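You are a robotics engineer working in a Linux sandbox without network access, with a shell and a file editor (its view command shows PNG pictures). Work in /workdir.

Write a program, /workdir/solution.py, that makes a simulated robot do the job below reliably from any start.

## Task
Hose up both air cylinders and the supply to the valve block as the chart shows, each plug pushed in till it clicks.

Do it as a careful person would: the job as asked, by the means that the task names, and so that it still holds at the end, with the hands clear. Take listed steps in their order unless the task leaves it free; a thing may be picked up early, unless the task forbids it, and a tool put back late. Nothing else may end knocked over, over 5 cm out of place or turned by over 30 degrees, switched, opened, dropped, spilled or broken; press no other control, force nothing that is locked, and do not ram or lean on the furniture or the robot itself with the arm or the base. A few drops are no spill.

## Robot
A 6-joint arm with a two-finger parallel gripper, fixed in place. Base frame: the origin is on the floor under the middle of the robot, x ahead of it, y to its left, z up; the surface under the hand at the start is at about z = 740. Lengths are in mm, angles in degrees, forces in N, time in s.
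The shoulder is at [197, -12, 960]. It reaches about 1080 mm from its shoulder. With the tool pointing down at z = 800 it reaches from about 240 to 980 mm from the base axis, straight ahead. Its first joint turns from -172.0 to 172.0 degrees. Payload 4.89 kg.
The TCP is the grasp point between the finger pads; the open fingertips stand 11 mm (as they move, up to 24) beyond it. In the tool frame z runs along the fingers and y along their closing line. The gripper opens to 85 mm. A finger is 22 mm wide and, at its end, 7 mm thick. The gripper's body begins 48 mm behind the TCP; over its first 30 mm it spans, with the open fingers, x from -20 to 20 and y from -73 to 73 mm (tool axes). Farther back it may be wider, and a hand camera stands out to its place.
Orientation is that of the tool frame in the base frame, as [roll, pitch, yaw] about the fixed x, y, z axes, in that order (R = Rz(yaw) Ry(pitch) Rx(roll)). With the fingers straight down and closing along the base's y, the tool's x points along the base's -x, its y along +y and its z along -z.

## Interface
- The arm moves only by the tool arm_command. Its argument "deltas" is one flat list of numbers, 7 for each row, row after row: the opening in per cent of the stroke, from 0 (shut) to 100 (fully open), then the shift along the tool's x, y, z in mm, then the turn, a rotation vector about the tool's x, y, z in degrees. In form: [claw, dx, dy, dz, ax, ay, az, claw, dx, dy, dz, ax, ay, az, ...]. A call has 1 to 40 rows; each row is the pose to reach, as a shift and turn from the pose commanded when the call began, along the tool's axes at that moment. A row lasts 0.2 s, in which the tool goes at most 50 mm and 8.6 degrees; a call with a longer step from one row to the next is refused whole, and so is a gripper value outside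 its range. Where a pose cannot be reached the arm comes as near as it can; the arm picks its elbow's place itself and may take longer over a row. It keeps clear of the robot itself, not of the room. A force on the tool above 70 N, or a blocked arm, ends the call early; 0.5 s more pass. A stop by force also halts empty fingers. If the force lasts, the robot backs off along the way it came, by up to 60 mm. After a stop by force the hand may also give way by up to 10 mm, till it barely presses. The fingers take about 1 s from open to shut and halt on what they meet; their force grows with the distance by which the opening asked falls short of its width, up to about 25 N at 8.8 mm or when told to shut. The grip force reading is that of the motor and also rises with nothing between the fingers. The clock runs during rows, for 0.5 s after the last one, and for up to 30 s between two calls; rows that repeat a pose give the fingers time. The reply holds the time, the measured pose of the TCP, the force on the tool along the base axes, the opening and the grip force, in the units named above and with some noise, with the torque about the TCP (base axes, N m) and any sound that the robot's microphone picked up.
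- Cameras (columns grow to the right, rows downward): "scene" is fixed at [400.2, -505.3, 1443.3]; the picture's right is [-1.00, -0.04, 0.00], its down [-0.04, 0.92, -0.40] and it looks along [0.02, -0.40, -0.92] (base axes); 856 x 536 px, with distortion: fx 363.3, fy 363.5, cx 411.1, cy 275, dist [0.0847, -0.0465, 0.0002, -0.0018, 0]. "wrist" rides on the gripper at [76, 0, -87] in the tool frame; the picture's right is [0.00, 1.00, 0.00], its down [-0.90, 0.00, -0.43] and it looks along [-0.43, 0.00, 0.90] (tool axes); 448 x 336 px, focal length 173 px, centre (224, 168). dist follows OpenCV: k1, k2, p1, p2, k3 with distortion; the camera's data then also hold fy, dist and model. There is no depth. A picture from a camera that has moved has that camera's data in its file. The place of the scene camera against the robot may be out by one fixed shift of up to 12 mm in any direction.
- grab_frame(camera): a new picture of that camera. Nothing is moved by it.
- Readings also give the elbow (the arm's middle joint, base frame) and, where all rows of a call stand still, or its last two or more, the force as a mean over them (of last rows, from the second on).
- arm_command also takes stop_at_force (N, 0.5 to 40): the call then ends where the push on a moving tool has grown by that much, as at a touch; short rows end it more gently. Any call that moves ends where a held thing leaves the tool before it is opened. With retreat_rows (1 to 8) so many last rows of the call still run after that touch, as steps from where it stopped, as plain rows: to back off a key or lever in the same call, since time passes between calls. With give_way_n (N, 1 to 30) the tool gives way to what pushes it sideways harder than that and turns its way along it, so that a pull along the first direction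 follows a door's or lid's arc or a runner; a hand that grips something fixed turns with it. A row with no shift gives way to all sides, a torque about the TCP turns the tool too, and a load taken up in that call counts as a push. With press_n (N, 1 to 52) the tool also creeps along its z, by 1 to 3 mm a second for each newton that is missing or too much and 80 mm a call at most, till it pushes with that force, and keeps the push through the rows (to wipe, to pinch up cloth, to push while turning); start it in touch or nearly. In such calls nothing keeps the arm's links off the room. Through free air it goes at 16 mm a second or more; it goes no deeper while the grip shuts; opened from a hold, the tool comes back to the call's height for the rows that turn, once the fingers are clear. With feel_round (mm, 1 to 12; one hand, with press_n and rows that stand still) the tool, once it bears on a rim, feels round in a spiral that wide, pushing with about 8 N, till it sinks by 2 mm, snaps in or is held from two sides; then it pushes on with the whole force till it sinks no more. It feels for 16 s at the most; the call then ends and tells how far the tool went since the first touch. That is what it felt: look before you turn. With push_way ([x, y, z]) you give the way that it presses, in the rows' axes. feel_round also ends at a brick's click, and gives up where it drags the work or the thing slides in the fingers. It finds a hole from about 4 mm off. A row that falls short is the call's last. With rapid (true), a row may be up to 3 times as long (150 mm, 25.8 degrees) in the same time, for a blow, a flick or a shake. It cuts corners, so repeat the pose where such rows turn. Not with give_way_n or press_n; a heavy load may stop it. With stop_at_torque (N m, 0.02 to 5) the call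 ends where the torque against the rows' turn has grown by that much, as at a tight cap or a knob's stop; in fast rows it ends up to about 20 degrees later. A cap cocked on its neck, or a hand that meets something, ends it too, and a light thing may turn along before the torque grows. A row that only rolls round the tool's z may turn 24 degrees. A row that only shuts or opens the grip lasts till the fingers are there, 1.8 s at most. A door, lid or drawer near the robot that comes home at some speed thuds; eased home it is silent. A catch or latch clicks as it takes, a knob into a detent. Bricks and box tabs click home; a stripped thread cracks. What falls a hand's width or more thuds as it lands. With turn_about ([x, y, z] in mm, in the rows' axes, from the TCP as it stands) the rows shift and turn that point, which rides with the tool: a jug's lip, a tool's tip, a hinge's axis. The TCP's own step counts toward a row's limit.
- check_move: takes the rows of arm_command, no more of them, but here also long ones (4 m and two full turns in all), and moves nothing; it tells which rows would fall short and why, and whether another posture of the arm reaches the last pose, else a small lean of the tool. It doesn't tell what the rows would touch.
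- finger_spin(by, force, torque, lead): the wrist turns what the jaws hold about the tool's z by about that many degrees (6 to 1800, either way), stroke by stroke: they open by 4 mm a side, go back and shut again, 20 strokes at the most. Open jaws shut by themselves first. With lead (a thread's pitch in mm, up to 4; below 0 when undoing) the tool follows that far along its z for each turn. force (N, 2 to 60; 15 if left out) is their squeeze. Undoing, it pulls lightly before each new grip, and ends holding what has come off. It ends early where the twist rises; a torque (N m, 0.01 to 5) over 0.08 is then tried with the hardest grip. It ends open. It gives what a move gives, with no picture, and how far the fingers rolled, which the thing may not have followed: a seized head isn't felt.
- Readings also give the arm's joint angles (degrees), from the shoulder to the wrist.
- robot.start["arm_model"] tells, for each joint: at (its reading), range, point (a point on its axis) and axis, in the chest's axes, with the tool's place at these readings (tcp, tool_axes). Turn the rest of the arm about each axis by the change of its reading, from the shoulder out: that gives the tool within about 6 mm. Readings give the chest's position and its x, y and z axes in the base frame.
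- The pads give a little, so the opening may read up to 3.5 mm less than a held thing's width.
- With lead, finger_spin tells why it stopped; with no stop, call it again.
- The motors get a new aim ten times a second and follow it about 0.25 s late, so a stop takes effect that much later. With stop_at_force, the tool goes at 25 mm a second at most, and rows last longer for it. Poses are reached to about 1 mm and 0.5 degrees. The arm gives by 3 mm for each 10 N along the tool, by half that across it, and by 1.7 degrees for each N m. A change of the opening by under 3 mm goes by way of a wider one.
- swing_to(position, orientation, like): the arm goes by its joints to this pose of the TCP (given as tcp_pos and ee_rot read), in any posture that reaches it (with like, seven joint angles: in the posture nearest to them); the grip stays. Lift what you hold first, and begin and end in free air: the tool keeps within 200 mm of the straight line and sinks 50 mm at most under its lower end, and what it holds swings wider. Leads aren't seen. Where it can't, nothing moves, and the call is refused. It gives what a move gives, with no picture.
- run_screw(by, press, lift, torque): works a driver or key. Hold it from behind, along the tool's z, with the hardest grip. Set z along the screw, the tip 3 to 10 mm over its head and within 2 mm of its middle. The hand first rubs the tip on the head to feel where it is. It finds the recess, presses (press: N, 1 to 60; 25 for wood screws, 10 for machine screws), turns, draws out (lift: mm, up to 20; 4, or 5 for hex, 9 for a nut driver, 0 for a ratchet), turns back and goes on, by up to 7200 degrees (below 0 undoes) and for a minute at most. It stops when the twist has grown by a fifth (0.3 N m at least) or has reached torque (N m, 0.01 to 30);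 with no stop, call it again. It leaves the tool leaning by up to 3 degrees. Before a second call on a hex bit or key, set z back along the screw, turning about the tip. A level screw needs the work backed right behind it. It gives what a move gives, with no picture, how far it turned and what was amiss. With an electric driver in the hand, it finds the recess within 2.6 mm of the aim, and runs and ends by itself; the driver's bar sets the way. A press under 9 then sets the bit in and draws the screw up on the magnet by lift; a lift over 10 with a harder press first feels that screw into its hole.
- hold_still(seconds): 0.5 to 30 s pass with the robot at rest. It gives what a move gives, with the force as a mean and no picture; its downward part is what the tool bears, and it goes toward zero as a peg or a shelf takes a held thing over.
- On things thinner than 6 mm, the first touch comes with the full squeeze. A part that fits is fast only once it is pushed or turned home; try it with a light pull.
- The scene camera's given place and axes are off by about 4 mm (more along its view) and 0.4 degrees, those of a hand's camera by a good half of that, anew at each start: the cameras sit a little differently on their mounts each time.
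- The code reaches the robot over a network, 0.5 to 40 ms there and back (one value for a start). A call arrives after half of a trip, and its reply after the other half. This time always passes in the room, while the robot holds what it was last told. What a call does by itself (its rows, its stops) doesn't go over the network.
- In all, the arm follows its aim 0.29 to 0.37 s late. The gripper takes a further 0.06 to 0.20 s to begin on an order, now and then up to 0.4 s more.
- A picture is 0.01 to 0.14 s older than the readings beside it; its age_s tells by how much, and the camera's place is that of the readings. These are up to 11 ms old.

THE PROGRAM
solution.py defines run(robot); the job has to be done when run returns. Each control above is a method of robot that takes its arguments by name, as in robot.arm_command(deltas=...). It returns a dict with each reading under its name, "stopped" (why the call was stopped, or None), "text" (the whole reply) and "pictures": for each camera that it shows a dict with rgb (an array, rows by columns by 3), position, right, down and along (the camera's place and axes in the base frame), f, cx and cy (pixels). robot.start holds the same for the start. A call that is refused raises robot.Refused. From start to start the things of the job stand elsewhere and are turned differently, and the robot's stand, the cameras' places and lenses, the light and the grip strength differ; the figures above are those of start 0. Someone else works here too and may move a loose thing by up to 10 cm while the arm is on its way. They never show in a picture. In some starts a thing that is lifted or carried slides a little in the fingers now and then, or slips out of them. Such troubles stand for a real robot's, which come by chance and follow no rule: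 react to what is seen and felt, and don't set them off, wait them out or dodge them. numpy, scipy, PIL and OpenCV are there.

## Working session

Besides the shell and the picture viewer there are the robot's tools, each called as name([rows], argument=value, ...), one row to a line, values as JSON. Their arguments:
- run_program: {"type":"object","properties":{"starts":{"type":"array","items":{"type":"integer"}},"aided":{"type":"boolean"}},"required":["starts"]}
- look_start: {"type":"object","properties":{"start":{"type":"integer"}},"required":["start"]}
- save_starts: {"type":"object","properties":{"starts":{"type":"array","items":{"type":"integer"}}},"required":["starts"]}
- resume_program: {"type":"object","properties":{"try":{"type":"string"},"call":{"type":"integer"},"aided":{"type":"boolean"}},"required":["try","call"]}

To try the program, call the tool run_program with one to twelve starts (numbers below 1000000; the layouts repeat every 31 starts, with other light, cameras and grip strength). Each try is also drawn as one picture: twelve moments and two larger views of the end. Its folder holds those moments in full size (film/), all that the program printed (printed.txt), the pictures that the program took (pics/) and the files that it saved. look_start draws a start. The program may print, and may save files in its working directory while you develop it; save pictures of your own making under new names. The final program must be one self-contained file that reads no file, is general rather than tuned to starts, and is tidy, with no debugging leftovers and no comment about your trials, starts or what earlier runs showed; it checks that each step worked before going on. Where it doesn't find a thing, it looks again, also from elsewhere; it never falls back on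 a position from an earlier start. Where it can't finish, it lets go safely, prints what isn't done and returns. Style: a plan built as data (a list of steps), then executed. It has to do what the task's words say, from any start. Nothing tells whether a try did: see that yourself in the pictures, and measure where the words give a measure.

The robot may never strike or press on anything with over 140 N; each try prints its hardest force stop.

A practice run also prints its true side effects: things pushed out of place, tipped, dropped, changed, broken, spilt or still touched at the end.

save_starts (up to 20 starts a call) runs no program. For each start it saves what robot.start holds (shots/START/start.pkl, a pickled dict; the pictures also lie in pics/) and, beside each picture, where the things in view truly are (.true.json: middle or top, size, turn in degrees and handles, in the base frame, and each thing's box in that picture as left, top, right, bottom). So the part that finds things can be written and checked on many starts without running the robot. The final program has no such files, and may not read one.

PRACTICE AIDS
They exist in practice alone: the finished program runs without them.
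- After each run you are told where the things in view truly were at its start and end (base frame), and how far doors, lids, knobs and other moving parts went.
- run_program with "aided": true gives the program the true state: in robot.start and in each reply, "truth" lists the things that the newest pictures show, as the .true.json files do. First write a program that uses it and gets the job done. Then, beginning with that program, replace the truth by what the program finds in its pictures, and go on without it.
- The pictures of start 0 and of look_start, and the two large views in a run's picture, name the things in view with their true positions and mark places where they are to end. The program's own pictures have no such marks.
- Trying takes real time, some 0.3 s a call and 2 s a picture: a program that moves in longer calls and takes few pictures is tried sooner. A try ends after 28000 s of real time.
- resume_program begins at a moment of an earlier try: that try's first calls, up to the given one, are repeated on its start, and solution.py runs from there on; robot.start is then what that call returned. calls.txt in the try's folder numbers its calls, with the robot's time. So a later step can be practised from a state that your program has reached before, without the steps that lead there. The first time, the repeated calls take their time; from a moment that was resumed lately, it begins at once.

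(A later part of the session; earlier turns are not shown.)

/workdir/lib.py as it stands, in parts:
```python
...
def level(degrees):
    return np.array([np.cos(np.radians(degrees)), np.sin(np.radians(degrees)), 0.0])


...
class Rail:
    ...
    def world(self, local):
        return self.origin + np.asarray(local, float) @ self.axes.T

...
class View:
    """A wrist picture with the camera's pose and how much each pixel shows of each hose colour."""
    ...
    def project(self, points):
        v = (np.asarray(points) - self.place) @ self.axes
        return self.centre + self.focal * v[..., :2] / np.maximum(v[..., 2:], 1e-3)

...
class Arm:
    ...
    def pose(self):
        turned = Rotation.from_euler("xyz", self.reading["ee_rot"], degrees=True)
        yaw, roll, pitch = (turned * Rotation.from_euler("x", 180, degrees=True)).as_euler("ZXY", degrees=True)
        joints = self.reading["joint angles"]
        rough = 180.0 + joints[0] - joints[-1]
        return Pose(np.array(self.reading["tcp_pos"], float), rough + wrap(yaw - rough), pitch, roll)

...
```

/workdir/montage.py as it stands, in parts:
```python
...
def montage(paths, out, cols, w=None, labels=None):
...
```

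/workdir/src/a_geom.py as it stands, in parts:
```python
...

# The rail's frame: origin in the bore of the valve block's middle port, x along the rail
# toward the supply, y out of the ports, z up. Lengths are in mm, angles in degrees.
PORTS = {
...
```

```bash
cd /workdir; cat src/d_arm.py; cat dev/dbg.py; cat dev/x3.py; cat dev/x2.py; cat build.py show.py montage.py; ls runs shots
```

```text
# ------------------------------------------------------------------ the arm

@dataclass
class Pose:
    """A place of the TCP with the angles of `tool_axes`; yaw is not wrapped."""
    place: np.ndarray
    yaw: float
    pitch: float = 0.0
    roll: float = 0.0

    @property
    def axes(self):
        return tool_axes(self.yaw, self.pitch, self.roll)

    @property
    def angles(self):
        return np.array([self.yaw, self.pitch, self.roll])

    def shifted(self, by):
        return Pose(self.place + by, *self.angles)

    def toward(self, other, share):
        return Pose(self.place + share * (other.place - self.place),
                    *(self.angles + share * (other.angles - self.angles)))


class Arm:
    """Moves the tool through poses given in the base frame and keeps the newest readings."""
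    WRIST, FOREARM_END, SIDESTEP, STRETCH = 242.0, 99.7, 133.3, 800.0

    def __init__(self, robot):
        self.robot = robot
        self.reading = robot.start
        self.claw = 100.0
        self.hub = np.add(robot.start["arm_model"]["point"][0], robot.start["chest position"])

    @property
    def pose(self):
        turned = Rotation.from_euler("xyz", self.reading["ee_rot"], degrees=True)
        yaw, roll, pitch = (turned * Rotation.from_euler("x", 180, degrees=True)).as_euler("ZXY", degrees=True)
        joints = self.reading["joint angles"]
        rough = 180.0 + joints[0] - joints[-1]
        return Pose(np.array(self.reading["tcp_pos"], float), rough + wrap(yaw - rough), pitch, roll)

    @property
    def gap(self):
        return self.reading["finger_gap"]

    @property
    def force(self):
        return np.array(self.reading.get("mean force", self.reading["force"]), float)

    def reaches(self, pose):
        """Whether the arm gets to a pose with its elbow bent and its last joint inside its range."""
        axes = pose.axes
        wrist = pose.place - self.WRIST * axes[:, 2] - self.hub
        radius = np.hypot(*wrist[:2])
        if radius < 280:
            return False
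        swing = heading(wrist) - np.degrees(np.arcsin(self.SIDESTEP / radius))
        across = level(swing + 90)
        link = unit(np.cross(across, axes[:, 2]))
        forearm_end = wrist + self.FOREARM_END * link - self.SIDESTEP * across
        spin = np.degrees(np.arctan2(link @ axes[:, 1], link @ axes[:, 0]))
        rough = 180.0 + swing - pose.yaw
        return np.linalg.norm(forearm_end) < self.STRETCH and abs(rough + wrap(-spin - rough)) < 168

    def send(self, rows, **options):
        self.reading = self.robot.arm_command(deltas=[float(v) for row in rows for v in row], **options)
        return not self.reading["stopped"]

    def move(self, *goals, speed=200.0, spin=38.0, rest=0, **options):
        """Go through the poses at this many mm and degrees a second. False if stopped on the way."""
        steps, last = [], self.pose
        for goal in goals:
            time = max(np.linalg.norm(goal.place - last.place) / speed,
                       np.linalg.norm(goal.angles - last.angles) / spin)
            count = max(1, int(np.ceil(time / 0.2)))
            steps += [last.toward(goal, k / count) for k in range(1, count + 1)]
            last = goal
        steps += [last] * rest
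        start = self.pose
        for first in range(0, len(steps), 40):
            axes, batch = start.axes, steps[first:first + 40]
            rows = [[self.claw, *((step.place - start.place) @ axes), *rotvec(axes.T @ step.axes)]
                    for step in batch]
            if not self.send(rows, **options):
                return False
            start = batch[-1]
        return True

    def settle(self, goal, within=0.5, tries=4):
        """Take out what is left of the error after a move through free air."""
        for _ in range(tries):
            now = self.pose
            if np.linalg.norm(now.place - goal.place) < within and np.abs(now.angles - goal.angles).max() < 0.5:
                return
            self.move(now.toward(goal, 0.8), speed=30.0)

    def nudge(self, by, speed=25.0, rest=0, **options):
        """Shift the commanded pose, whatever the tool bears. False if stopped."""
        shift = np.asarray(by, float) @ self.pose.axes
        count = int(np.clip(np.ceil(np.linalg.norm(shift) / speed / 0.2), 1, 40 - rest))
        shares = [k / count for k in range(1, count + 1)] + [1.0] * rest
        return self.send([[self.claw, *(share * shift), 0, 0, 0] for share in shares], **options)

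    def open_to(self, gap):
        self.claw = float(np.clip(gap / 85.0 * 100.0, 0.0, 100.0))
        self.nudge(np.zeros(3))

    def within_reach(self, pose):
        """A pose to look from: this one, leaned outward and drawn in as far as the arm needs."""
        outward = unit((pose.place - self.hub) * [1, 1, 0])
        side = np.sign(np.cross(UP, level(pose.yaw)) @ outward)
        for k in range(30):
            leaned = Pose(pose.place - outward * 4 * k, pose.yaw, pose.pitch, pose.roll + side * min(2 * k, 24))
            if self.reaches(leaned):
                return leaned
        return pose


import pickle, os
np.set_printoptions(precision=1, suppress=True, linewidth=170)
KNOWN=['clock','tcp_pos','ee_rot','force','moment','finger_gap','grasp_force','joint angles','elbow',"joints allow a turn about the tool's z of",'chest position','chest axes','mean force']
def say(a,tag,rail=None):
    L=a.reading; p=a.pose
    print(tag,p.place if rail is None else rail.local(p.place),p.angles,'F',a.force,'M',L['moment'],'gap',L['finger_gap'],L['grasp_force'],'t',L['clock'],L['stopped'],[x for x in L['text'].split('\n') if x.split(':')[0] not in KNOWN])
def shot(a,name,cam='wrist'):
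    r=a.robot.grab_frame(camera=cam); r['reading']={k:v for k,v in a.reading.items() if k!='pictures'}
    pickle.dump(r,open(name+'.pkl','wb'))
    return r['pictures'][cam]
def run(robot):
    a=Arm(robot); m=np.zeros(6)
    a.move(Pose(np.array([450,-400,1080.]),90),rest=1); v=View(shot(a,'a0'),85,m)
    rail=find_rail(v); V=[]
    for i,(p,yaw,pitch) in enumerate([((-170,75,75),90,25),((-60,60,60),35,10),((0,50,55),90,0),((60,60,60),145,10),((0,90,60),90,35),((190,75,75),90,25),((300,70,75),115,20)]):
        g=a.within_reach(Pose(rail.world(p),yaw+rail.yaw,pitch)); a.move(g,rest=2); print(g,a.pose.place-g.place,a.reading['joint angles'])
        V.append(View(shot(a,'c%d'%i),85,m,v.white))
    rail,m,e=calibrate(V,rail); print('CAL',rail,m.round(2).tolist(),len(e),np.median(e),e.max())
    pickle.dump((rail.origin,rail.yaw,m,v.white),open('cal.pkl','wb'))
    for i,p in enumerate([(330,15,145),(20,15,145),(-300,15,145),(-330,155,145),(-110,155,145),(110,155,145),(330,155,145)]):
        g=a.within_reach(Pose(rail.world(p),90+rail.yaw)); a.move(g,rest=2); print(g,a.pose.place-g.place,a.reading['joint angles']); shot(a,'v%d'%i)
def run(robot):
    a=Arm(robot); m=np.zeros(6)
    a.move(Pose(np.array([450,-400,1080.]),90),rest=1); v=View(shot(a,'a0'),85,m)
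    rail=find_rail(v); print(rail); V=[]
    for i,(p,yaw,pitch) in enumerate([((-170,75,75),90,25),((-60,60,60),30,10),((0,50,55),90,0),((60,60,60),150,10),((0,90,60),90,35),((190,75,75),90,25),((300,70,75),115,20)]):
        g=Pose(rail.world(p),yaw+rail.yaw,pitch); print(a.reaches(g)); a.move(g,rest=2); say(a,'v',rail)
        V.append(View(shot(a,'c%d'%i),85,m,v.white))
    rail,m,e=calibrate(V,rail); print(rail,m.round(2).tolist(),len(e),np.median(e),e.max())
    print(a.reading.keys())
    u=level(-5); g=Pose(np.array([479,-488,rail.table+25])+u*11,-5)
    a.move(Pose(rail.world([0,120,120]),60),g.shifted([0,0,50])); a.open_to(28); a.move(g,speed=50); a.settle(g); say(a,'grasp'); a.open_to(0); say(a,'shut')
    h=a.pose.place[2]-rail.table-7.5
    pre=Pose(rail.world([68,42,h]),90+rail.yaw)
    a.move(g.shifted([0,0,60]),pre.shifted([0,25,20]),pre,speed=100,spin=30); a.settle(pre); say(a,'pre',rail); shot(a,'p0')
    for k in range(20):
        a.nudge([0,-1.5,0],rest=2); say(a,'in',rail)
        if a.force[1]>28: break
    shot(a,'p1')
    for k in range(5):
        a.nudge([0,2.5,0],rest=2); say(a,'out',rail)
        if a.force[1]<-6: break
    a.open_to(26); say(a,'open',rail); shot(a,'p2')
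    a.move(a.pose.shifted([0,0,80])); shot(a,'p3'); shot(a,'s','scene')
import sys,glob
def build(parts,out):
    open(out,'w').write(''.join(open(p).read() for p in parts))
if __name__=='__main__':
    build(sorted(glob.glob('src/*.py'))+sys.argv[1:],'solution.py')
    build(sorted(glob.glob('src/*.py')),'lib.py')
import sys,pickle
from montage import *
d=sys.argv[1]; names=sys.argv[4:]
ims=[]
for n in names:
    r=pickle.load(open(f'{d}/{n}.pkl','rb'))
    p=list(r['pictures'].values())[0]
    ims.append(cv2.resize(np.ascontiguousarray(p['rgb'][...,::-1]),(896,672),interpolation=cv2.INTER_CUBIC))
montage(ims,'v/a.png',int(sys.argv[2]),int(sys.argv[3]),names)
import sys, cv2, numpy as np
def montage(paths, out, cols, w=None, labels=None):
    ims=[cv2.imread(p) if isinstance(p,str) else p for p in paths]
    if w is None: w=ims[0].shape[1]
    h=int(ims[0].shape[0]*w/ims[0].shape[1])
    ims=[cv2.resize(i,(w,h),interpolation=cv2.INTER_AREA if w<i.shape[1] else cv2.INTER_CUBIC) for i in ims]
    for k,i in enumerate(ims):
        cv2.putText(i,str(labels[k] if labels else k),(4,18),0,0.6,(0,255,0),2)
    while len(ims)%cols: ims.append(np.zeros_like(ims[0]))
    cv2.imwrite(out,np.vstack([np.hstack(ims[r:r+cols]) for r in range(0,len(ims),cols)]))
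runs:
002_start1
004_start10
005_start10
006_start0
006_start1
006_start11
006_start13
006_start2
006_start3
006_start4
006_start5
006_start6
006_start7
006_start8
006_start9
007_start10
008_start0
008_start1
008_start15
008_start18
008_start19
008_start23
008_start25
008_start3
008_start30

shots:
0
1
10
11
12
13
14
15
16
17
18
19
2
20
21
22
23
24
25
26
27
28
29
3
30
31
32
4
5
6
7
8
9
```

```bash
cd /workdir; python3 show.py runs/008_start1 3 640 a0 v0 v1 v2 v3 v4 v5 v6 c0; cat shots/1/pics/000_scene.true.json | head -c 1800; ls v
```

```text
{"time_s": 0.0, "things": [{"name": "red air hose", "centre": [472.0, -425.0, 745.0], "corners": [[750.0, -501.0, 750.0], [187.0, -379.0, 747.0], [187.0, -379.0, 747.0], [750.0, -501.0, 750.0]], "top_z": 750.0, "box": [255, 296, 570, 457]}, {"name": "red hose plug", "centre": [772.0, -512.0, 748.0], "size": [15.0, 17.0, 50.0], "yaw": 153.0, "tilt": 86, "foot_top_z": [739.0, 757.0], "box": [566, 290, 592, 301]}, {"name": "red hose plug", "centre": [162.0, -375.0, 747.0], "size": [15.0, 17.0, 50.0], "yaw": -9.0, "tilt": 90, "foot_top_z": [740.0, 755.0], "box": [215, 451, 258, 479]}, {"name": "yellow air hose", "centre": [619.0, -468.0, 744.0], "corners": [[824.0, -476.0, 747.0], [416.0, -442.0, 747.0], [416.0, -442.0, 747.0], [824.0, -476.0, 747.0]], "top_z": 747.0, "box": [415, 271, 579, 385]}, {"name": "yellow hose plug", "centre": [849.0, -476.0, 747.0], "size": [15.0, 17.0, 50.0], "yaw": 2.0, "tilt": 90, "foot_top_z": [740.0, 755.0], "box": [575, 260, 592, 274]}, {"name": "yellow hose plug", "centre": [392.0, -438.0, 747.0], "size": [15.0, 17.0, 50.0], "yaw": -10.0, "tilt": 90, "foot_top_z": [740.0, 755.0], "box": [386, 380, 416, 400]}, {"name": "yellow air hose", "centre": [401.0, -455.0, 744.0], "corners": [[601.0, -497.0, 747.0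], [199.0, -424.0, 747.0], [199.0, -424.0, 747.0], [601.0, -497.0, 747.0]], "top_z": 747.0, "box": [279, 338, 519, 478]}, {"name": "yellow hose plug", "centre": [625.0, -504.0, 747.0], "size": [15.0, 17.0, 50.0], "yaw": -19.0, "tilt": 90, "foot_top_z": [740.0, 755.0], "box": [514, 328, 541, 343]}, {"name": "yellow hose plug", "centre": [174.0, -420.0, 747.0], "size": [15.0, 17.0, 50.0], "yaw": -7.0, "tilt": 90, "foot_top_z": [740.0, 755.0], "box": [239, 472, 282, 503]}, {"name": "blue air hose", "centre": [683.0, -597.0, 744.0], "corners": [[a.png
b.png
sc0.png
sc12.png
sc24.png
wr.png
```

View /workdir/v/a.png

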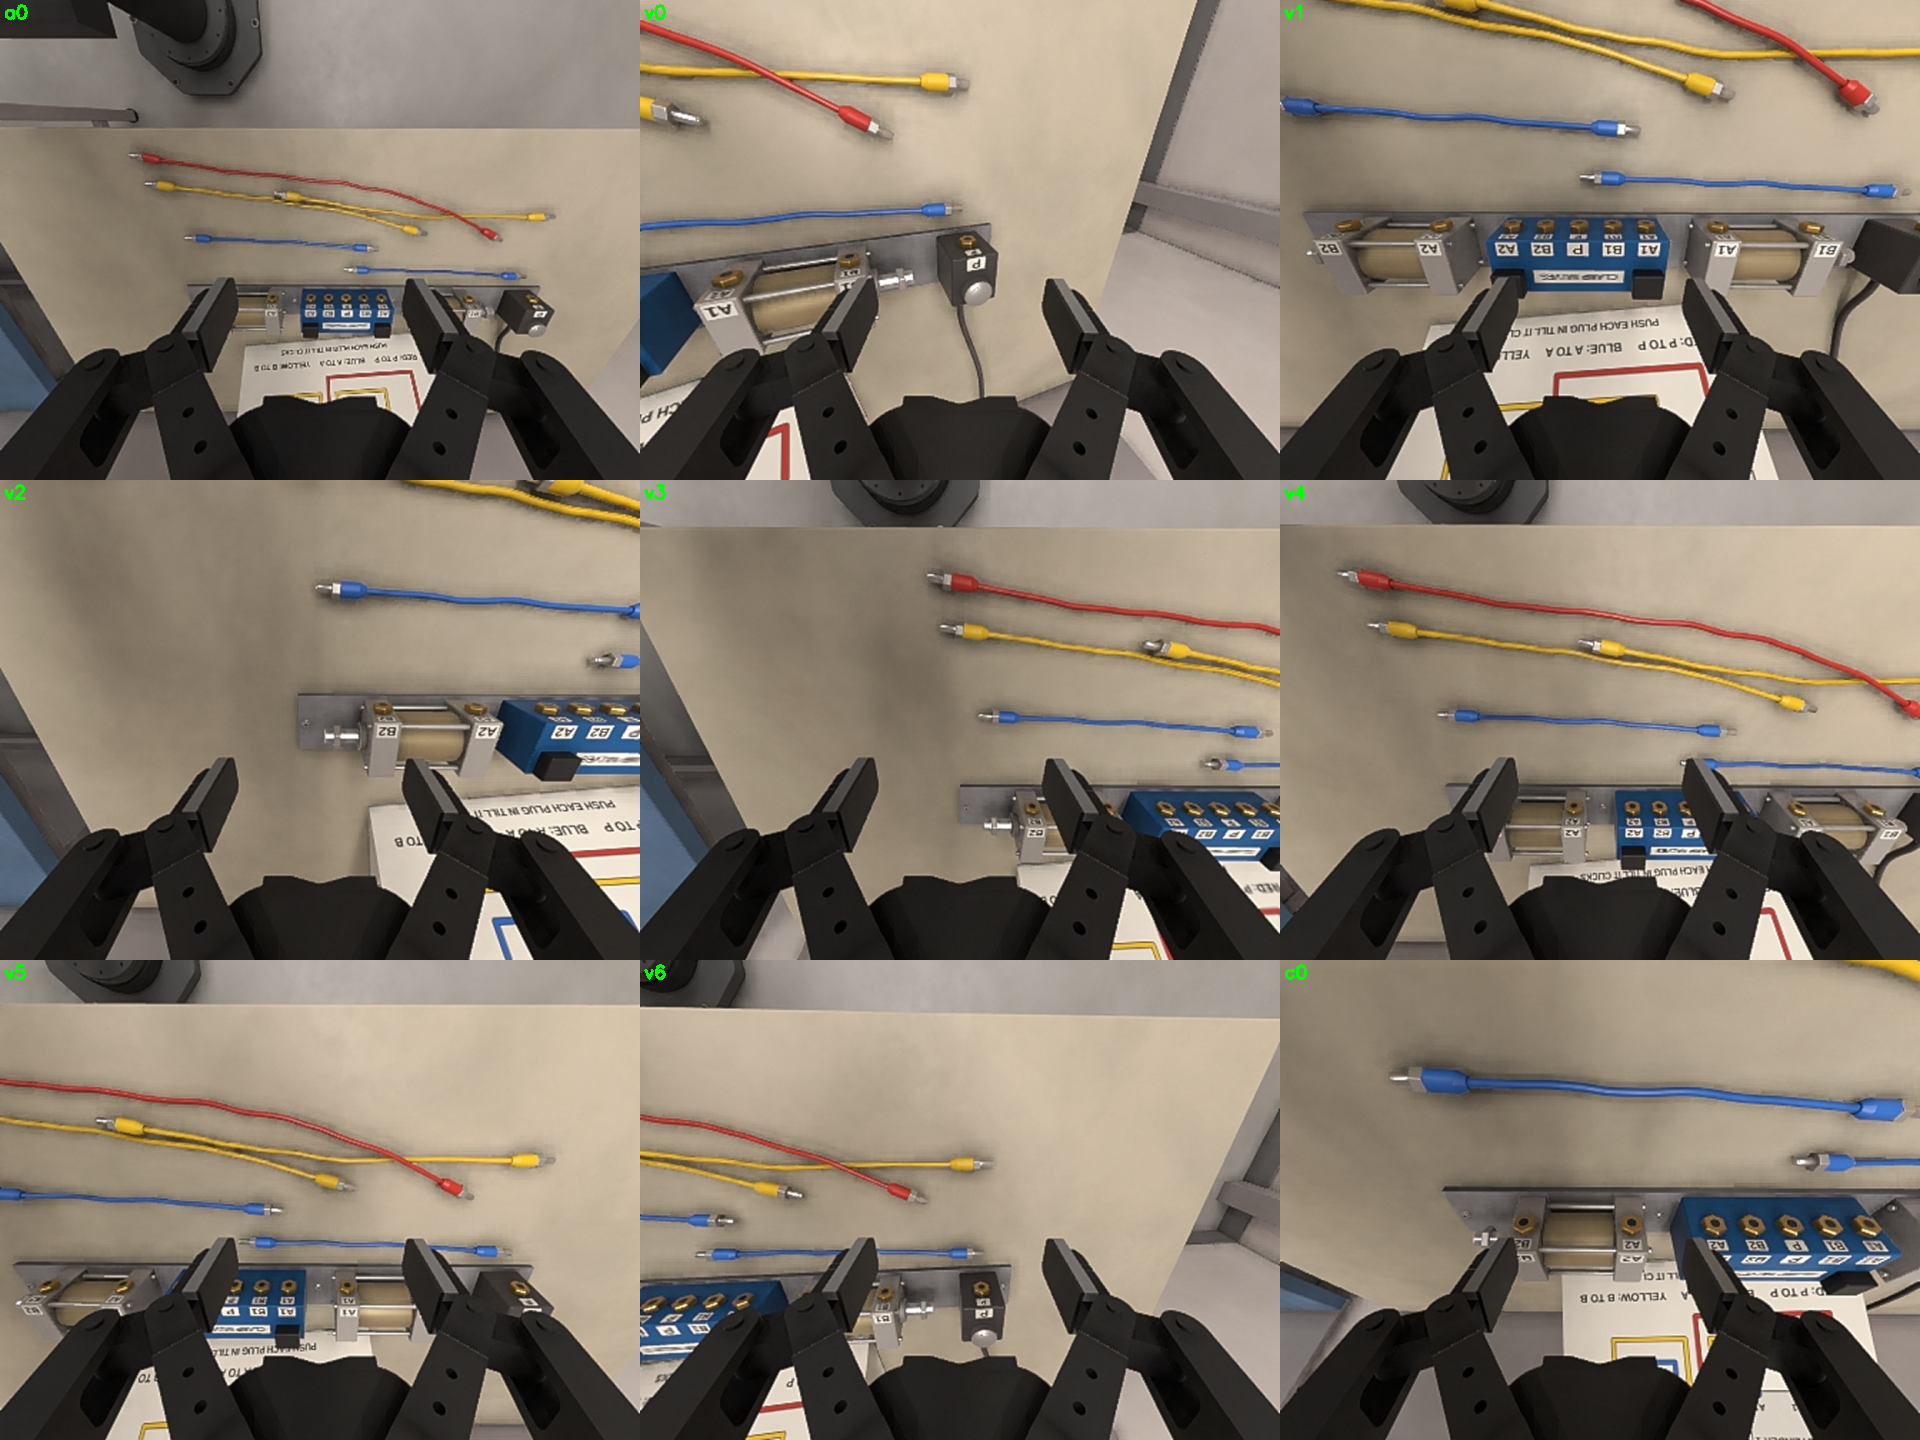

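```bash
cd /workdir; cat > dev/stat.py <<'E'
import json,numpy as np,pickle,glob
def truth(s):
    T=[]
    for c in ('scene','wrist'):
        for t in json.load(open(f'shots/{s}/pics/000_{c}.true.json'))['things']:
            if not any(t['name']==u['name'] and t['centre']==u['centre'] for u in T): T.append(t)
    return T
if __name__=='__main__':
  for s in range(31):
    T=truth(s); ch=[t for t in T if 'hose' not in t['name']]
    f=glob.glob(f'runs/008_start{s}/cal.pkl')
    o=pickle.load(open(f[0],'rb'))[0].round() if f else None
    print(s,[(t['centre'][:2]) for t in ch],o, len([t for t in T if 'plug' in t['name']]))
E
python3 dev/stat.py
```

```text
0 [] [ 499. -577.  788.] 10
1 [] [ 500. -627.  787.] 10
2 [] None 10
3 [] [ 550. -576.  788.] 10
4 [] None 10
5 [] None 10
6 [] None 10
7 [] None 10
8 [] None 10
9 [] None 10
10 [] None 10
11 [] None 10
12 [] None 10
13 [] None 10
14 [] None 10
15 [] [ 600. -528.  787.] 10
16 [] None 10
17 [] None 10
18 [] [ 450. -526.  787.] 10
19 [] [ 550. -528.  787.] 10
20 [] None 10
21 [] None 10
22 [] None 10
23 [] [ 551. -526.  787.] 10
24 [] None 10
25 [] [ 500. -527.  787.] 10
26 [] None 10
27 [] None 10
28 [] None 10
29 [] None 10
30 [] [ 499. -627.  787.] 10
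```

```bash
cd /workdir; python3 build.py dev/dbg.py dev/x3.py; cat > dev/load.py <<'E'
import sys,pickle,glob,json; sys.path.insert(0,'.'); sys.path.insert(0,'dev')
from lib import *
from montage import montage
from stat_ import truth
np.set_printoptions(precision=1, suppress=True, linewidth=170)
def load(d,names):
    o,yaw,m,white=pickle.load(open(d+'/cal.pkl','rb')); V=[]
    for n in names:
        r=pickle.load(open(f'{d}/{n}.pkl','rb')); v=View(r['pictures']['wrist'],r['reading']['finger_gap'],m,white); v.raw=r['pictures']['wrist']['rgb']; v.reading=r['reading']; V.append(v)
    return Rail(o,yaw),V
def big(v,k=3): return cv2.resize(np.ascontiguousarray(v.raw[...,::-1]),None,fx=k,fy=k,interpolation=cv2.INTER_CUBIC)
def line(im,v,pts,col,k=3,w=1):
    p=(v.project(pts)+0.5)*k-0.5
    cv2.polylines(im,[np.int32(np.clip(p,-1e4,1e4)*16)],False,col,w,cv2.LINE_AA,4)
def box(im,v,rail,lo,hi,col=(0,255,0),k=3):
    C=np.array(list(itertools.product(*zip(lo,hi))))
    for i in range(8):
        for j in range(i):
            if (C[i]!=C[j]).sum()==1: line(im,v,rail.world(C[[i,j]]),col,k)
E
mv dev/stat.py dev/stat_.py
cat > dev/t2.py <<'E'
from load import *
rail,V=load('runs/008_start1',['c1','c3','c5','c6'])
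B=[((-322,-70,-47),(408,0,-41)),((-90,-57,-41),(90,-7,35)),((-85,-57,35),(85,-30,50)),((127,-60,-41),(253,-7,25)),((-253,-60,-41),(-127,-7,25)),((253,-45,-20),(300,-22,5)),((338,-57,-41),(382,-7,35))]
ims=[]
for v in V:
    im=big(v)
    for lo,hi in B: box(im,v,rail,lo,hi)
    ims.append(im[200:900])
montage(ims,'v/a.png',2,960)
E
python3 dev/t2.py
```

```text
(no output)
```

View /workdir/v/a.png

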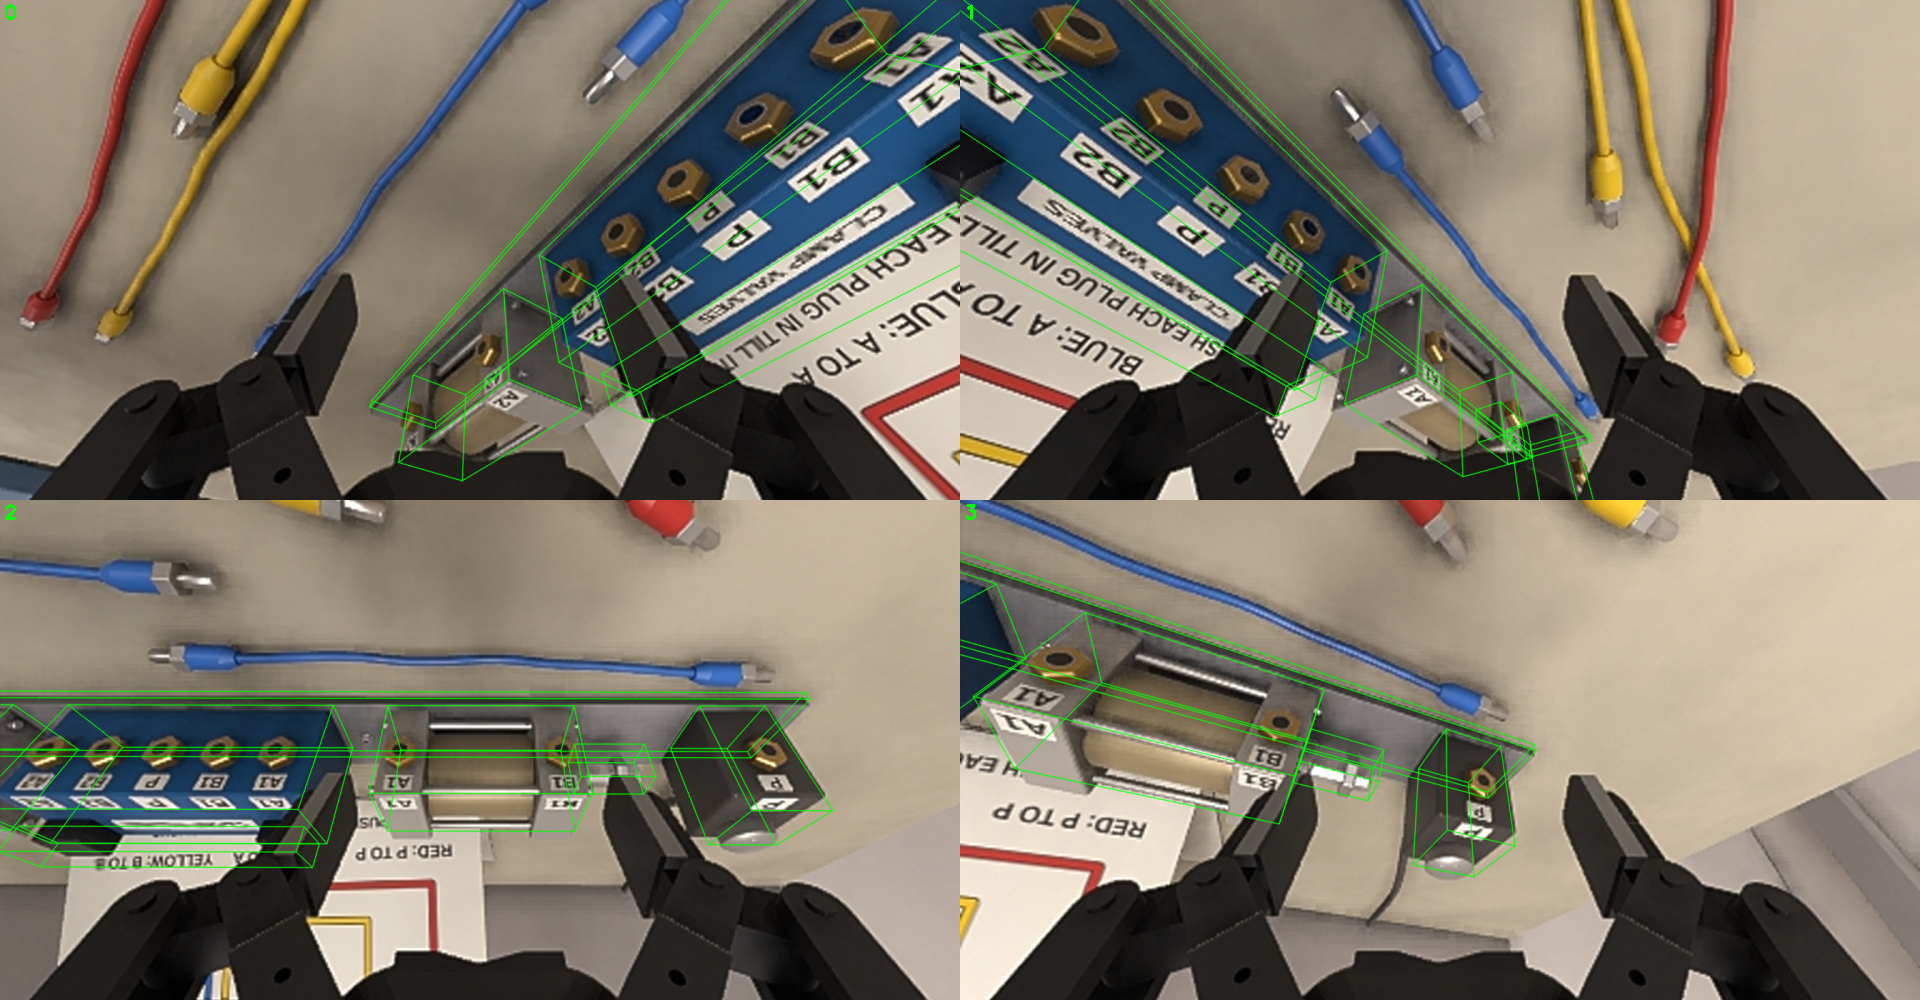

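```bash
cd /workdir
python3 - <<'E'
s=open('src/a_geom.py').read()
s=s.replace('''# The rail's frame: origin in the bore of the valve block's middle port, x along the rail
# toward the supply, y out of the ports, z up. Lengths are in mm, angles in degrees.''','''# The rail's frame: origin on the table under the mouth of the valve block's middle port, x along
# the rail toward the supply, y out of the ports, z up. Lengths are in mm, angles in degrees.''')
open('src/a_geom.py','w').write(s)
E
grep -n "origin\|table" src/a_geom.py src/b_rail.py
```

```text
src/a_geom.py:12:# The rail's frame: origin on the table under the mouth of the valve block's middle port, x along
src/a_geom.py:19:PORT_HEIGHT = 47.0      # of the bores over the table
src/a_geom.py:71:    origin: np.ndarray
src/a_geom.py:79:    def table(self):
src/a_geom.py:80:        return self.origin[2] - PORT_HEIGHT
src/a_geom.py:83:        return self.origin + np.asarray(local, float) @ self.axes.T
src/a_geom.py:86:        return (np.asarray(world, float) - self.origin) @ self.axes
src/b_rail.py:4:def rail_score(view, origins, yaw):
src/b_rail.py:5:    """How well brass nuts, and blue paint between the middle ones, fit a rail at each origin."""
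src/b_rail.py:12:        return sample(image * view.clear, view.project(origins[:, None] + local @ axes.T)).mean(1)
src/b_rail.py:31:            origins = rail.origin + np.array([[a, b, 0] for a in span for b in span])
src/b_rail.py:33:                scores = rail_score(view, origins, yaw)
src/b_rail.py:35:                    rail, score = Rail(origins[scores.argmax()], yaw), scores.max()
src/b_rail.py:81:    state = np.r_[np.zeros(6), rail.origin, rail.yaw]
```

```bash
cd /workdir; cp -r src src_old; cat > src/a_geom.py <<'E'
"""Hose up two air cylinders and the supply to a valve block, guided by the wrist camera.

Lengths are in mm, angles in degrees, forces in N. Once the rail with the valve block is found,
everything is told in the rail's frame: the origin is on the table under the mouth of the block's
middle port, x runs along the rail toward the supply, y out of the ports and z up.
"""
import itertools
from dataclasses import dataclass, field

import cv2
import numpy as np
from scipy import ndimage
from scipy.optimize import least_squares
from scipy.spatial import cKDTree
from scipy.spatial.transform import Rotation

PORT_HEIGHT = 47.0
PORTS = {name: np.array([x, 0.0, PORT_HEIGHT]) for name, x in {
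    "supply P": 360, "cylinder B1": 238, "cylinder A1": 142,
    "valve A1": 68, "valve B1": 34, "valve P": 0, "valve B2": -34, "valve A2": -68,
    "cylinder A2": -142, "cylinder B2": -238}.items()}
BORE_RADIUS = 4.7
VALVE_BLOCK = ((-91, -68, 0), (91, -7, 77))
FIXTURES = np.array([                                       # boxes, by two opposite corners
    VALVE_BLOCK,
    ((-90, -72, 77), (90, -40, 92)),                        # its coils
    ((-323, -72, 0), (409, 0, 6)),                          # base plate
    ((127, -60, 0), (253, -7, 71)), ((-253, -60, 0), (-127, -7, 71)),    # cylinders
    ((253, -45, 27), (300, -22, 52)), ((-300, -45, 27), (-253, -22, 52)),  # their rods
    ((338, -57, 0), (382, -7, 77)), ((346, -52, 77), (374, -24, 92)),     # supply
], float)
TABLE_Z = 740.0         # nominal, in the base frame; the true height comes from the rail's fit

HOSE_LENGTH = {"blue": 270.0, "yellow": 410.0, "red": 580.0}    # between the plugs
COLOURS = tuple(HOSE_LENGTH)
HOSE_RADIUS = 3.25
PLUG_RADIUS = 7.5
PLUG_HALF = 25.0        # from a plug's middle to its tip, and to where the hose begins
SEATED = 11.0           # how far a latched plug's middle stands out of the port

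ALONG, OUT, UP = np.eye(3)


# ------------------------------------------------------------------ geometry

def unit(v):
    v = np.asarray(v, float)
    return v / np.maximum(np.linalg.norm(v, axis=-1, keepdims=True), 1e-9)


def turn(axis, degrees):
    return Rotation.from_rotvec(unit(axis) * degrees, degrees=True).as_matrix()


def wrap(degrees):
    return (degrees + 180.0) % 360.0 - 180.0


def heading(v):
    return float(np.degrees(np.arctan2(v[1], v[0])))


def bearing(yaw, rise=0.0):
    """The unit vector with this heading and this angle over the level."""
    yaw, rise = np.broadcast_arrays(np.radians(yaw), np.radians(rise))
    return np.stack([np.cos(yaw) * np.cos(rise), np.sin(yaw) * np.cos(rise), np.sin(rise)], -1)


def fixture_distance(points):
    """How far each point is from the nearest part of the rail."""
    points = np.asarray(points, float)[..., None, :]
    outside = np.maximum(np.maximum(FIXTURES[:, 0] - points, points - FIXTURES[:, 1]), 0)
    return np.linalg.norm(outside, axis=-1).min(-1)


def sample(image, pixels):
    """Bilinear lookup of an image at an array of (column, row) places."""
    flat = np.ascontiguousarray(pixels, np.float32).reshape(-1, 2)
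    count = len(flat)
    flat = np.concatenate([flat, np.zeros((-count % 1024, 2), np.float32)]).reshape(-1, 1024, 2)
    values = cv2.remap(image, flat, None, cv2.INTER_LINEAR, borderMode=cv2.BORDER_CONSTANT)
    return values.reshape((-1,) + image.shape[2:])[:count].reshape(pixels.shape[:-1] + image.shape[2:])


@dataclass
class Frame:
    """An upright frame, told in the base frame."""
    origin: np.ndarray
    yaw: float

    @property
    def axes(self):
        return turn(UP, self.yaw)

    def local(self, points):
        return (np.asarray(points, float) - self.origin) @ self.axes


BASE = Frame(np.zeros(3), 0.0)


# ------------------------------------------------------------------ pictures

def gripper_mask(shape, gap):
    """The part of a wrist picture that the gripper may cover at this opening."""
    share = gap / 85.0
    inner, top = 2 + 52 * share, 176 + 12 * share ** 2
    half = [(inner, top), (inner + 28, top), (inner + 58, top + 56), (224, 290 - 10 * share),
            (224, 336), (0, 336), (0, 280), (inner + 12 * share, 280), (inner, top + 34)]
    mask = np.zeros(shape, np.uint8)
    for side in (-1, 1):
        cv2.fillPoly(mask, [np.int32([(224 + side * x, y) for x, y in half])], 1)
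    return mask > 0


class View:
    """A wrist picture with the camera's pose and how much each pixel shows of each hose colour."""

    def __init__(self, picture, gap, white=None):
        self.given_place = np.array(picture["position"], float)
        self.given_axes = np.column_stack([picture["right"], picture["down"], picture["along"]])
        self.focal = float(picture["f"])
        self.centre = np.array([picture["cx"], picture["cy"]]) - 0.5
        self.locate(np.zeros(6), BASE)
        rgb = np.asarray(picture["rgb"], np.float32)
        self.clear = np.float32(~gripper_mask(rgb.shape[:2], gap))
        backdrop = rgb[self.clear > 0]
        self.white = np.median(backdrop, 0) if white is None else white
        rgb = np.float32(rgb / self.white * (self.white[1] / np.median(backdrop[:, 1])))
        r, g, b = cv2.split(rgb)
        light = rgb.max(2) + 0.15
        self.tint = {
            "red": np.clip((r - np.maximum(g, b) - 1.5 * np.maximum(g - b, 0)) / light / 0.48, 0, 1),
            "yellow": np.clip((np.minimum(r, g) - b - 0.7 * np.maximum(r - g, 0)) / light / 0.36, 0, 1),
            "blue": np.clip(((b - r) / light - 0.08) / 0.42, 0, 1),
        }
        self.brass = np.clip((r - b) / light / 0.3, 0, 1)
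        self.bright = r

    def locate(self, mount, frame):
        """Tell the camera's pose in `frame`; `mount` is its true shift and turn from the given pose."""
        self.place = frame.local(self.given_place + self.given_axes @ mount[:3])
        self.axes = frame.axes.T @ self.given_axes @ Rotation.from_rotvec(mount[3:], degrees=True).as_matrix()
        return self

    def project(self, points):
        v = (np.asarray(points) - self.place) @ self.axes
        return self.centre + self.focal * v[..., :2] / np.maximum(v[..., 2:], 1e-3)

    def sees(self, points):
        return sample(self.clear, self.project(points)) > 0.99

    def depth_to(self, boxes, margin=0.0):
        """For each pixel, the distance at which its ray meets one of the boxes."""
        rows, columns = np.indices(self.clear.shape, np.float32)
        flat = (np.dstack([columns, rows]) - self.centre) / self.focal
        slowness = 1 / (unit(np.dstack([flat, np.ones_like(rows)]) @ self.axes.T) + 1e-9)
        depth = np.full(rows.shape, 1e4, np.float32)
        for low, high in np.asarray(boxes, float):
            a, b = (low - margin - self.place) * slowness, (high + margin - self.place) * slowness
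            enter, leave = np.minimum(a, b).max(2), np.maximum(a, b).min(2)
            depth = np.where((enter < leave) & (enter > 0), np.minimum(depth, enter), depth)
        return np.float32(depth)

    def witness(self):
        """For each colour, how far each pixel can tell whether that colour is behind it: not where
        the gripper or another hose covers it, nor where the rail has a like colour."""
        nuts = [(port - (10, 7, 10), port + (10, 0, 10)) for port in PORTS.values()]
        alike = {"blue": self.depth_to([VALVE_BLOCK], 3.0) < 1e4, "yellow": self.depth_to(nuts, 2.0) < 1e4, "red": 0}
        anything = sum(self.tint.values())
        self.rail_depth = self.depth_to(FIXTURES, -1.0)
        self.trust = {colour: np.float32(self.clear * (1 - alike[colour]) * np.clip(1 - 2.5 * (anything - tint), 0, 1))
                      for colour, tint in self.tint.items()}
        return self
E
cat > src/b_rail.py <<'E'


# ------------------------------------------------------------------ the rail

def rail_score(view, origins, yaw):
    """How well brass nuts, and blue paint between the middle ones, fit a rail at each origin."""
    axes = turn(UP, yaw)
    nuts = np.array(list(PORTS.values())) - 2 * OUT
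    paint = np.array([[x, -7.0, PORT_HEIGHT - z] for x in (-85, -51, -17, 17, 51, 85) for z in (0, 25)])
    beyond = np.array([[x, -7.0, PORT_HEIGHT] for x in (-108, 108, -125, 125)])

    def mean(image, local):
        return sample(image * view.clear, view.project(origins[:, None] + local @ axes.T)).mean(1)

    blue = view.tint["blue"]
    return mean(view.brass, nuts) + mean(blue, paint) - mean(blue, nuts[3:8]) - mean(blue, beyond)


def find_rail(view):
    """The rail's rough frame from one picture taken from its front, or None."""
    cell = 5.0
    span = np.arange(-600, 600, cell)
    table = np.stack(np.broadcast_arrays(view.place[0] + span[:, None], view.place[1] + span, TABLE_Z), -1)
    blue = sample(view.tint["blue"] * view.clear, view.project(table + PORT_HEIGHT * UP))
    patch = ndimage.gaussian_filter(blue, 25 / cell) - ndimage.gaussian_filter(blue, 90 / cell)
    tops = np.argwhere((patch == ndimage.maximum_filter(patch, 21)) & (patch > 0.15))
    best_score, best = 1.3, None
    for top in sorted(map(tuple, tops), key=lambda at: -patch[at])[:4]:
        rail, score = Frame(table[top], heading(view.axes[:, 0])), 0.0
        for reach, step, swing in ((80, 4.0, 30), (6, 1.0, 3)):
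            span = np.arange(-reach, reach + step / 2, step)
            origins = rail.origin + np.array([[a, b, 0] for a in span for b in span])
            for yaw in rail.yaw + np.linspace(-swing, swing, 25):
                scores = rail_score(view, origins, yaw)
                if scores.max() > score:
                    rail, score = Frame(origins[scores.argmax()], yaw), scores.max()
        if score > best_score:
            best_score, best = score, rail
    return best


def peak(response):
    """Row and column of an array's inner maximum, to a fraction of a cell; None at the border."""
    i, j = np.unravel_index(response.argmax(), response.shape)
    if min(i, j) == 0 or i == len(response) - 1 or j == response.shape[1] - 1:
        return None
    lines = (response[i - 1:i + 2, j], response[i, j - 1:j + 2])
    return np.array([i, j]) + [(a - c) / (2 * (a - 2 * b + c) - 1e-12) for a, b, c in lines]


def find_bore(view, port, reach):
    """Pixel of a port's dark bore, sought within `reach` of where it should be; or None."""
    sight = view.place - port
    if np.linalg.norm(sight) > 260 or unit(sight) @ OUT < 0.5:
        return None
    cell, rim = 0.4, 19
    span = np.arange(-rim - int(reach / cell), rim + int(reach / cell) + 1) * cell
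    face = sample(view.bright, view.project(port + span[:, None] * ALONG + span[:, None, None] * UP))
    radius = np.hypot(*np.mgrid[-rim:rim + 1, -rim:rim + 1]) * cell
    disc = np.clip((BORE_RADIUS - radius) / cell + 0.5, 0, 1)
    ring = np.clip((rim * cell - radius) / cell, 0, 1) - disc
    inside, around = (cv2.matchTemplate(face, np.float32(k / k.sum()), cv2.TM_CCORR) for k in (disc, ring))
    contrast = (around - inside) / (around + inside + 0.05)
    at = peak(cv2.GaussianBlur(contrast, (0, 0), 1.0))
    if at is None or contrast.max() < 0.08:
        return None
    up, along = (at + rim) * cell + span[0]
    bore = port + along * ALONG + up * UP
    nut = bore + 7.5 * bearing(0.0, np.arange(0, 360, 30))
    if np.percentile(sample(view.brass, view.project(nut)), 10) < 0.3 or not view.sees(nut).all():
        return None
    return view.project(bore)


def calibrate(views, rail):
    """Fit the rail's frame and the camera's mount to the bores seen in several views.
    Returns the frame, the mount and the misfit of each bore in pixels."""
    state = np.r_[np.zeros(6), rail.origin, rail.yaw]
    spread = np.r_[[2.0] * 3, [0.3] * 3]

    def misfits(state, bores):
        for view in views:
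            view.locate(state[:6], Frame(state[6:9], state[9]))
        return np.array([view.project(port) - pixel for view, port, pixel in bores]).reshape(-1, 2)

    bores = []
    for reach in (11.0, 4.0, 2.0):
        misfits(state, [])
        bores = [(view, port, find_bore(view, port, reach)) for view in views for port in PORTS.values()]
        bores = [bore for bore in bores if bore[2] is not None]
        if len(bores) < 6:
            break
        state = least_squares(lambda s: np.r_[misfits(s, bores).ravel(), 0.1 * s[:6] / spread],
                              state, loss="soft_l1", f_scale=0.25).x
    return Frame(state[6:9], state[9]), state[:6], np.linalg.norm(misfits(state, bores), axis=1)
E
cat > src/c_hoses.py <<'E'


# ------------------------------------------------------------------ plugs and hoses

class Evidence:
    """What several views agree on: for each colour, how surely each cell of space holds it."""
    LOW, HIGH, CELL = np.array([-560.0, -130.0, 3.5]), np.array([620.0, 360.0, 100.0]), np.array([2.0, 2.0, 4.0])

    def __init__(self, views):
        self.views = views
        x, y, z = (np.arange(*span, dtype=np.float32) for span in zip(self.LOW, self.HIGH, self.CELL))
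        shape = (len(z), len(x), len(y), len(COLOURS))
        total, weight = np.zeros(shape, np.float32), np.zeros(shape, np.float32)
        for view in views:
            trust = np.dstack([view.trust[colour] for colour in COLOURS])
            belief = trust * np.log(np.dstack([view.tint[colour] for colour in COLOURS]) + 0.2)
            dx, dy, dz = (np.float32(span - at) for span, at in zip((x[:, None], y, z), view.place))
            lens = np.array([[view.focal, 0, view.centre[0]], [0, view.focal, view.centre[1]], [0, 0, 1]]) @ view.axes.T
            flat = [np.float32(row[0] * dx + row[1] * dy) for row in lens]
            for k, drop in enumerate(dz):
                depth = np.maximum(flat[2] + np.float32(lens[2, 2] * drop), 1)
                column, row = ((flat[i] + np.float32(lens[i, 2] * drop)) / depth for i in (0, 1))
                distance = np.sqrt(dx ** 2 + dy ** 2 + drop ** 2)
                open_view = distance < cv2.remap(view.rail_depth, column, row, cv2.INTER_NEAREST)
                share = (open_view * np.minimum(300 / distance, 1.2) ** 3)[..., None]
                total[k] += share * cv2.remap(belief, column, row, cv2.INTER_LINEAR)
                weight[k] += share * cv2.remap(trust, column, row, cv2.INTER_LINEAR)
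        doubt = 0.1
        sure = np.exp((total + doubt * np.log(0.6)) / (weight + doubt)) - 0.2
        self.sure = {colour: sure[..., i].transpose(1, 2, 0) for i, colour in enumerate(COLOURS)}

    def at(self, colour, points):
        cells = (np.asarray(points) - self.LOW) / self.CELL
        cells[..., 2] = np.maximum(cells[..., 2], 0)
        return ndimage.map_coordinates(self.sure[colour], np.moveaxis(cells, -1, 0), order=1)
E
python3 build.py
cat > dev/load.py <<'E'
import sys,pickle,glob,json,time; sys.path.insert(0,'.'); sys.path.insert(0,'dev')
from lib import *
from montage import montage
from stat_ import truth
np.set_printoptions(precision=1, suppress=True, linewidth=170)
def load(d,names):
    o,yaw,m,white=pickle.load(open(d+'/cal.pkl','rb')); V=[]
    if o[2]>770: o=o-[0,0,47]
    rail=Frame(o,yaw)
    for n in names:
        r=pickle.load(open(f'{d}/{n}.pkl','rb')); v=View(r['pictures']['wrist'],r['reading']['finger_gap'],white).locate(m,rail).witness(); v.raw=r['pictures']['wrist']['rgb']; v.reading=r['reading']; V.append(v)
    return rail,V
def big(v,k=3): return cv2.resize(np.ascontiguousarray(v.raw[...,::-1]),None,fx=k,fy=k,interpolation=cv2.INTER_CUBIC)
def line(im,v,pts,col,k=3,w=1):
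    p=(v.project(pts)+0.5)*k-0.5
    cv2.polylines(im,[np.int32(np.clip(p,-1e4,1e4)*16)],False,col,w,cv2.LINE_AA,4)
def box(im,v,lo,hi,col=(0,255,0),k=3):
    C=np.array(list(itertools.product(*zip(lo,hi))))
    for i in range(8):
        for j in range(i):
            if (C[i]!=C[j]).sum()==1: line(im,v,C[[i,j]],col,k)
BGR={'red':(60,60,255),'yellow':(0,230,255),'blue':(255,130,40)}
def top(E,lo=0,hi=3):
    im=sum(np.clip(E.sure[c][:,:,lo:hi].max(2),0,1)[...,None]*np.array(BGR[c]) for c in COLOURS)
    return np.ascontiguousarray(np.uint8(np.clip(im,0,255)).transpose(1,0,2))
SURVEY=['a0']+['v%d'%i for i in range(7)]
E
cat > dev/t3.py <<'E'
from load import *
ims=[]
for s in (0,1,3,23):
    t=time.time(); rail,V=load(f'runs/008_start{s}',SURVEY); t1=time.time(); E=Evidence(V); print(t1-t,time.time()-t1)
    ims+=[top(E,0,2),top(E,2,7),top(E,7,30)]
montage(ims,'v/a.png',3,640)
E
python3 dev/t3.py
```

```text
3.0806634426116943 1.6041464805603027
2.8442564010620117 1.6441681385040283
2.591890573501587 1.6718525886535645
2.9519078731536865 1.7998268604278564
```

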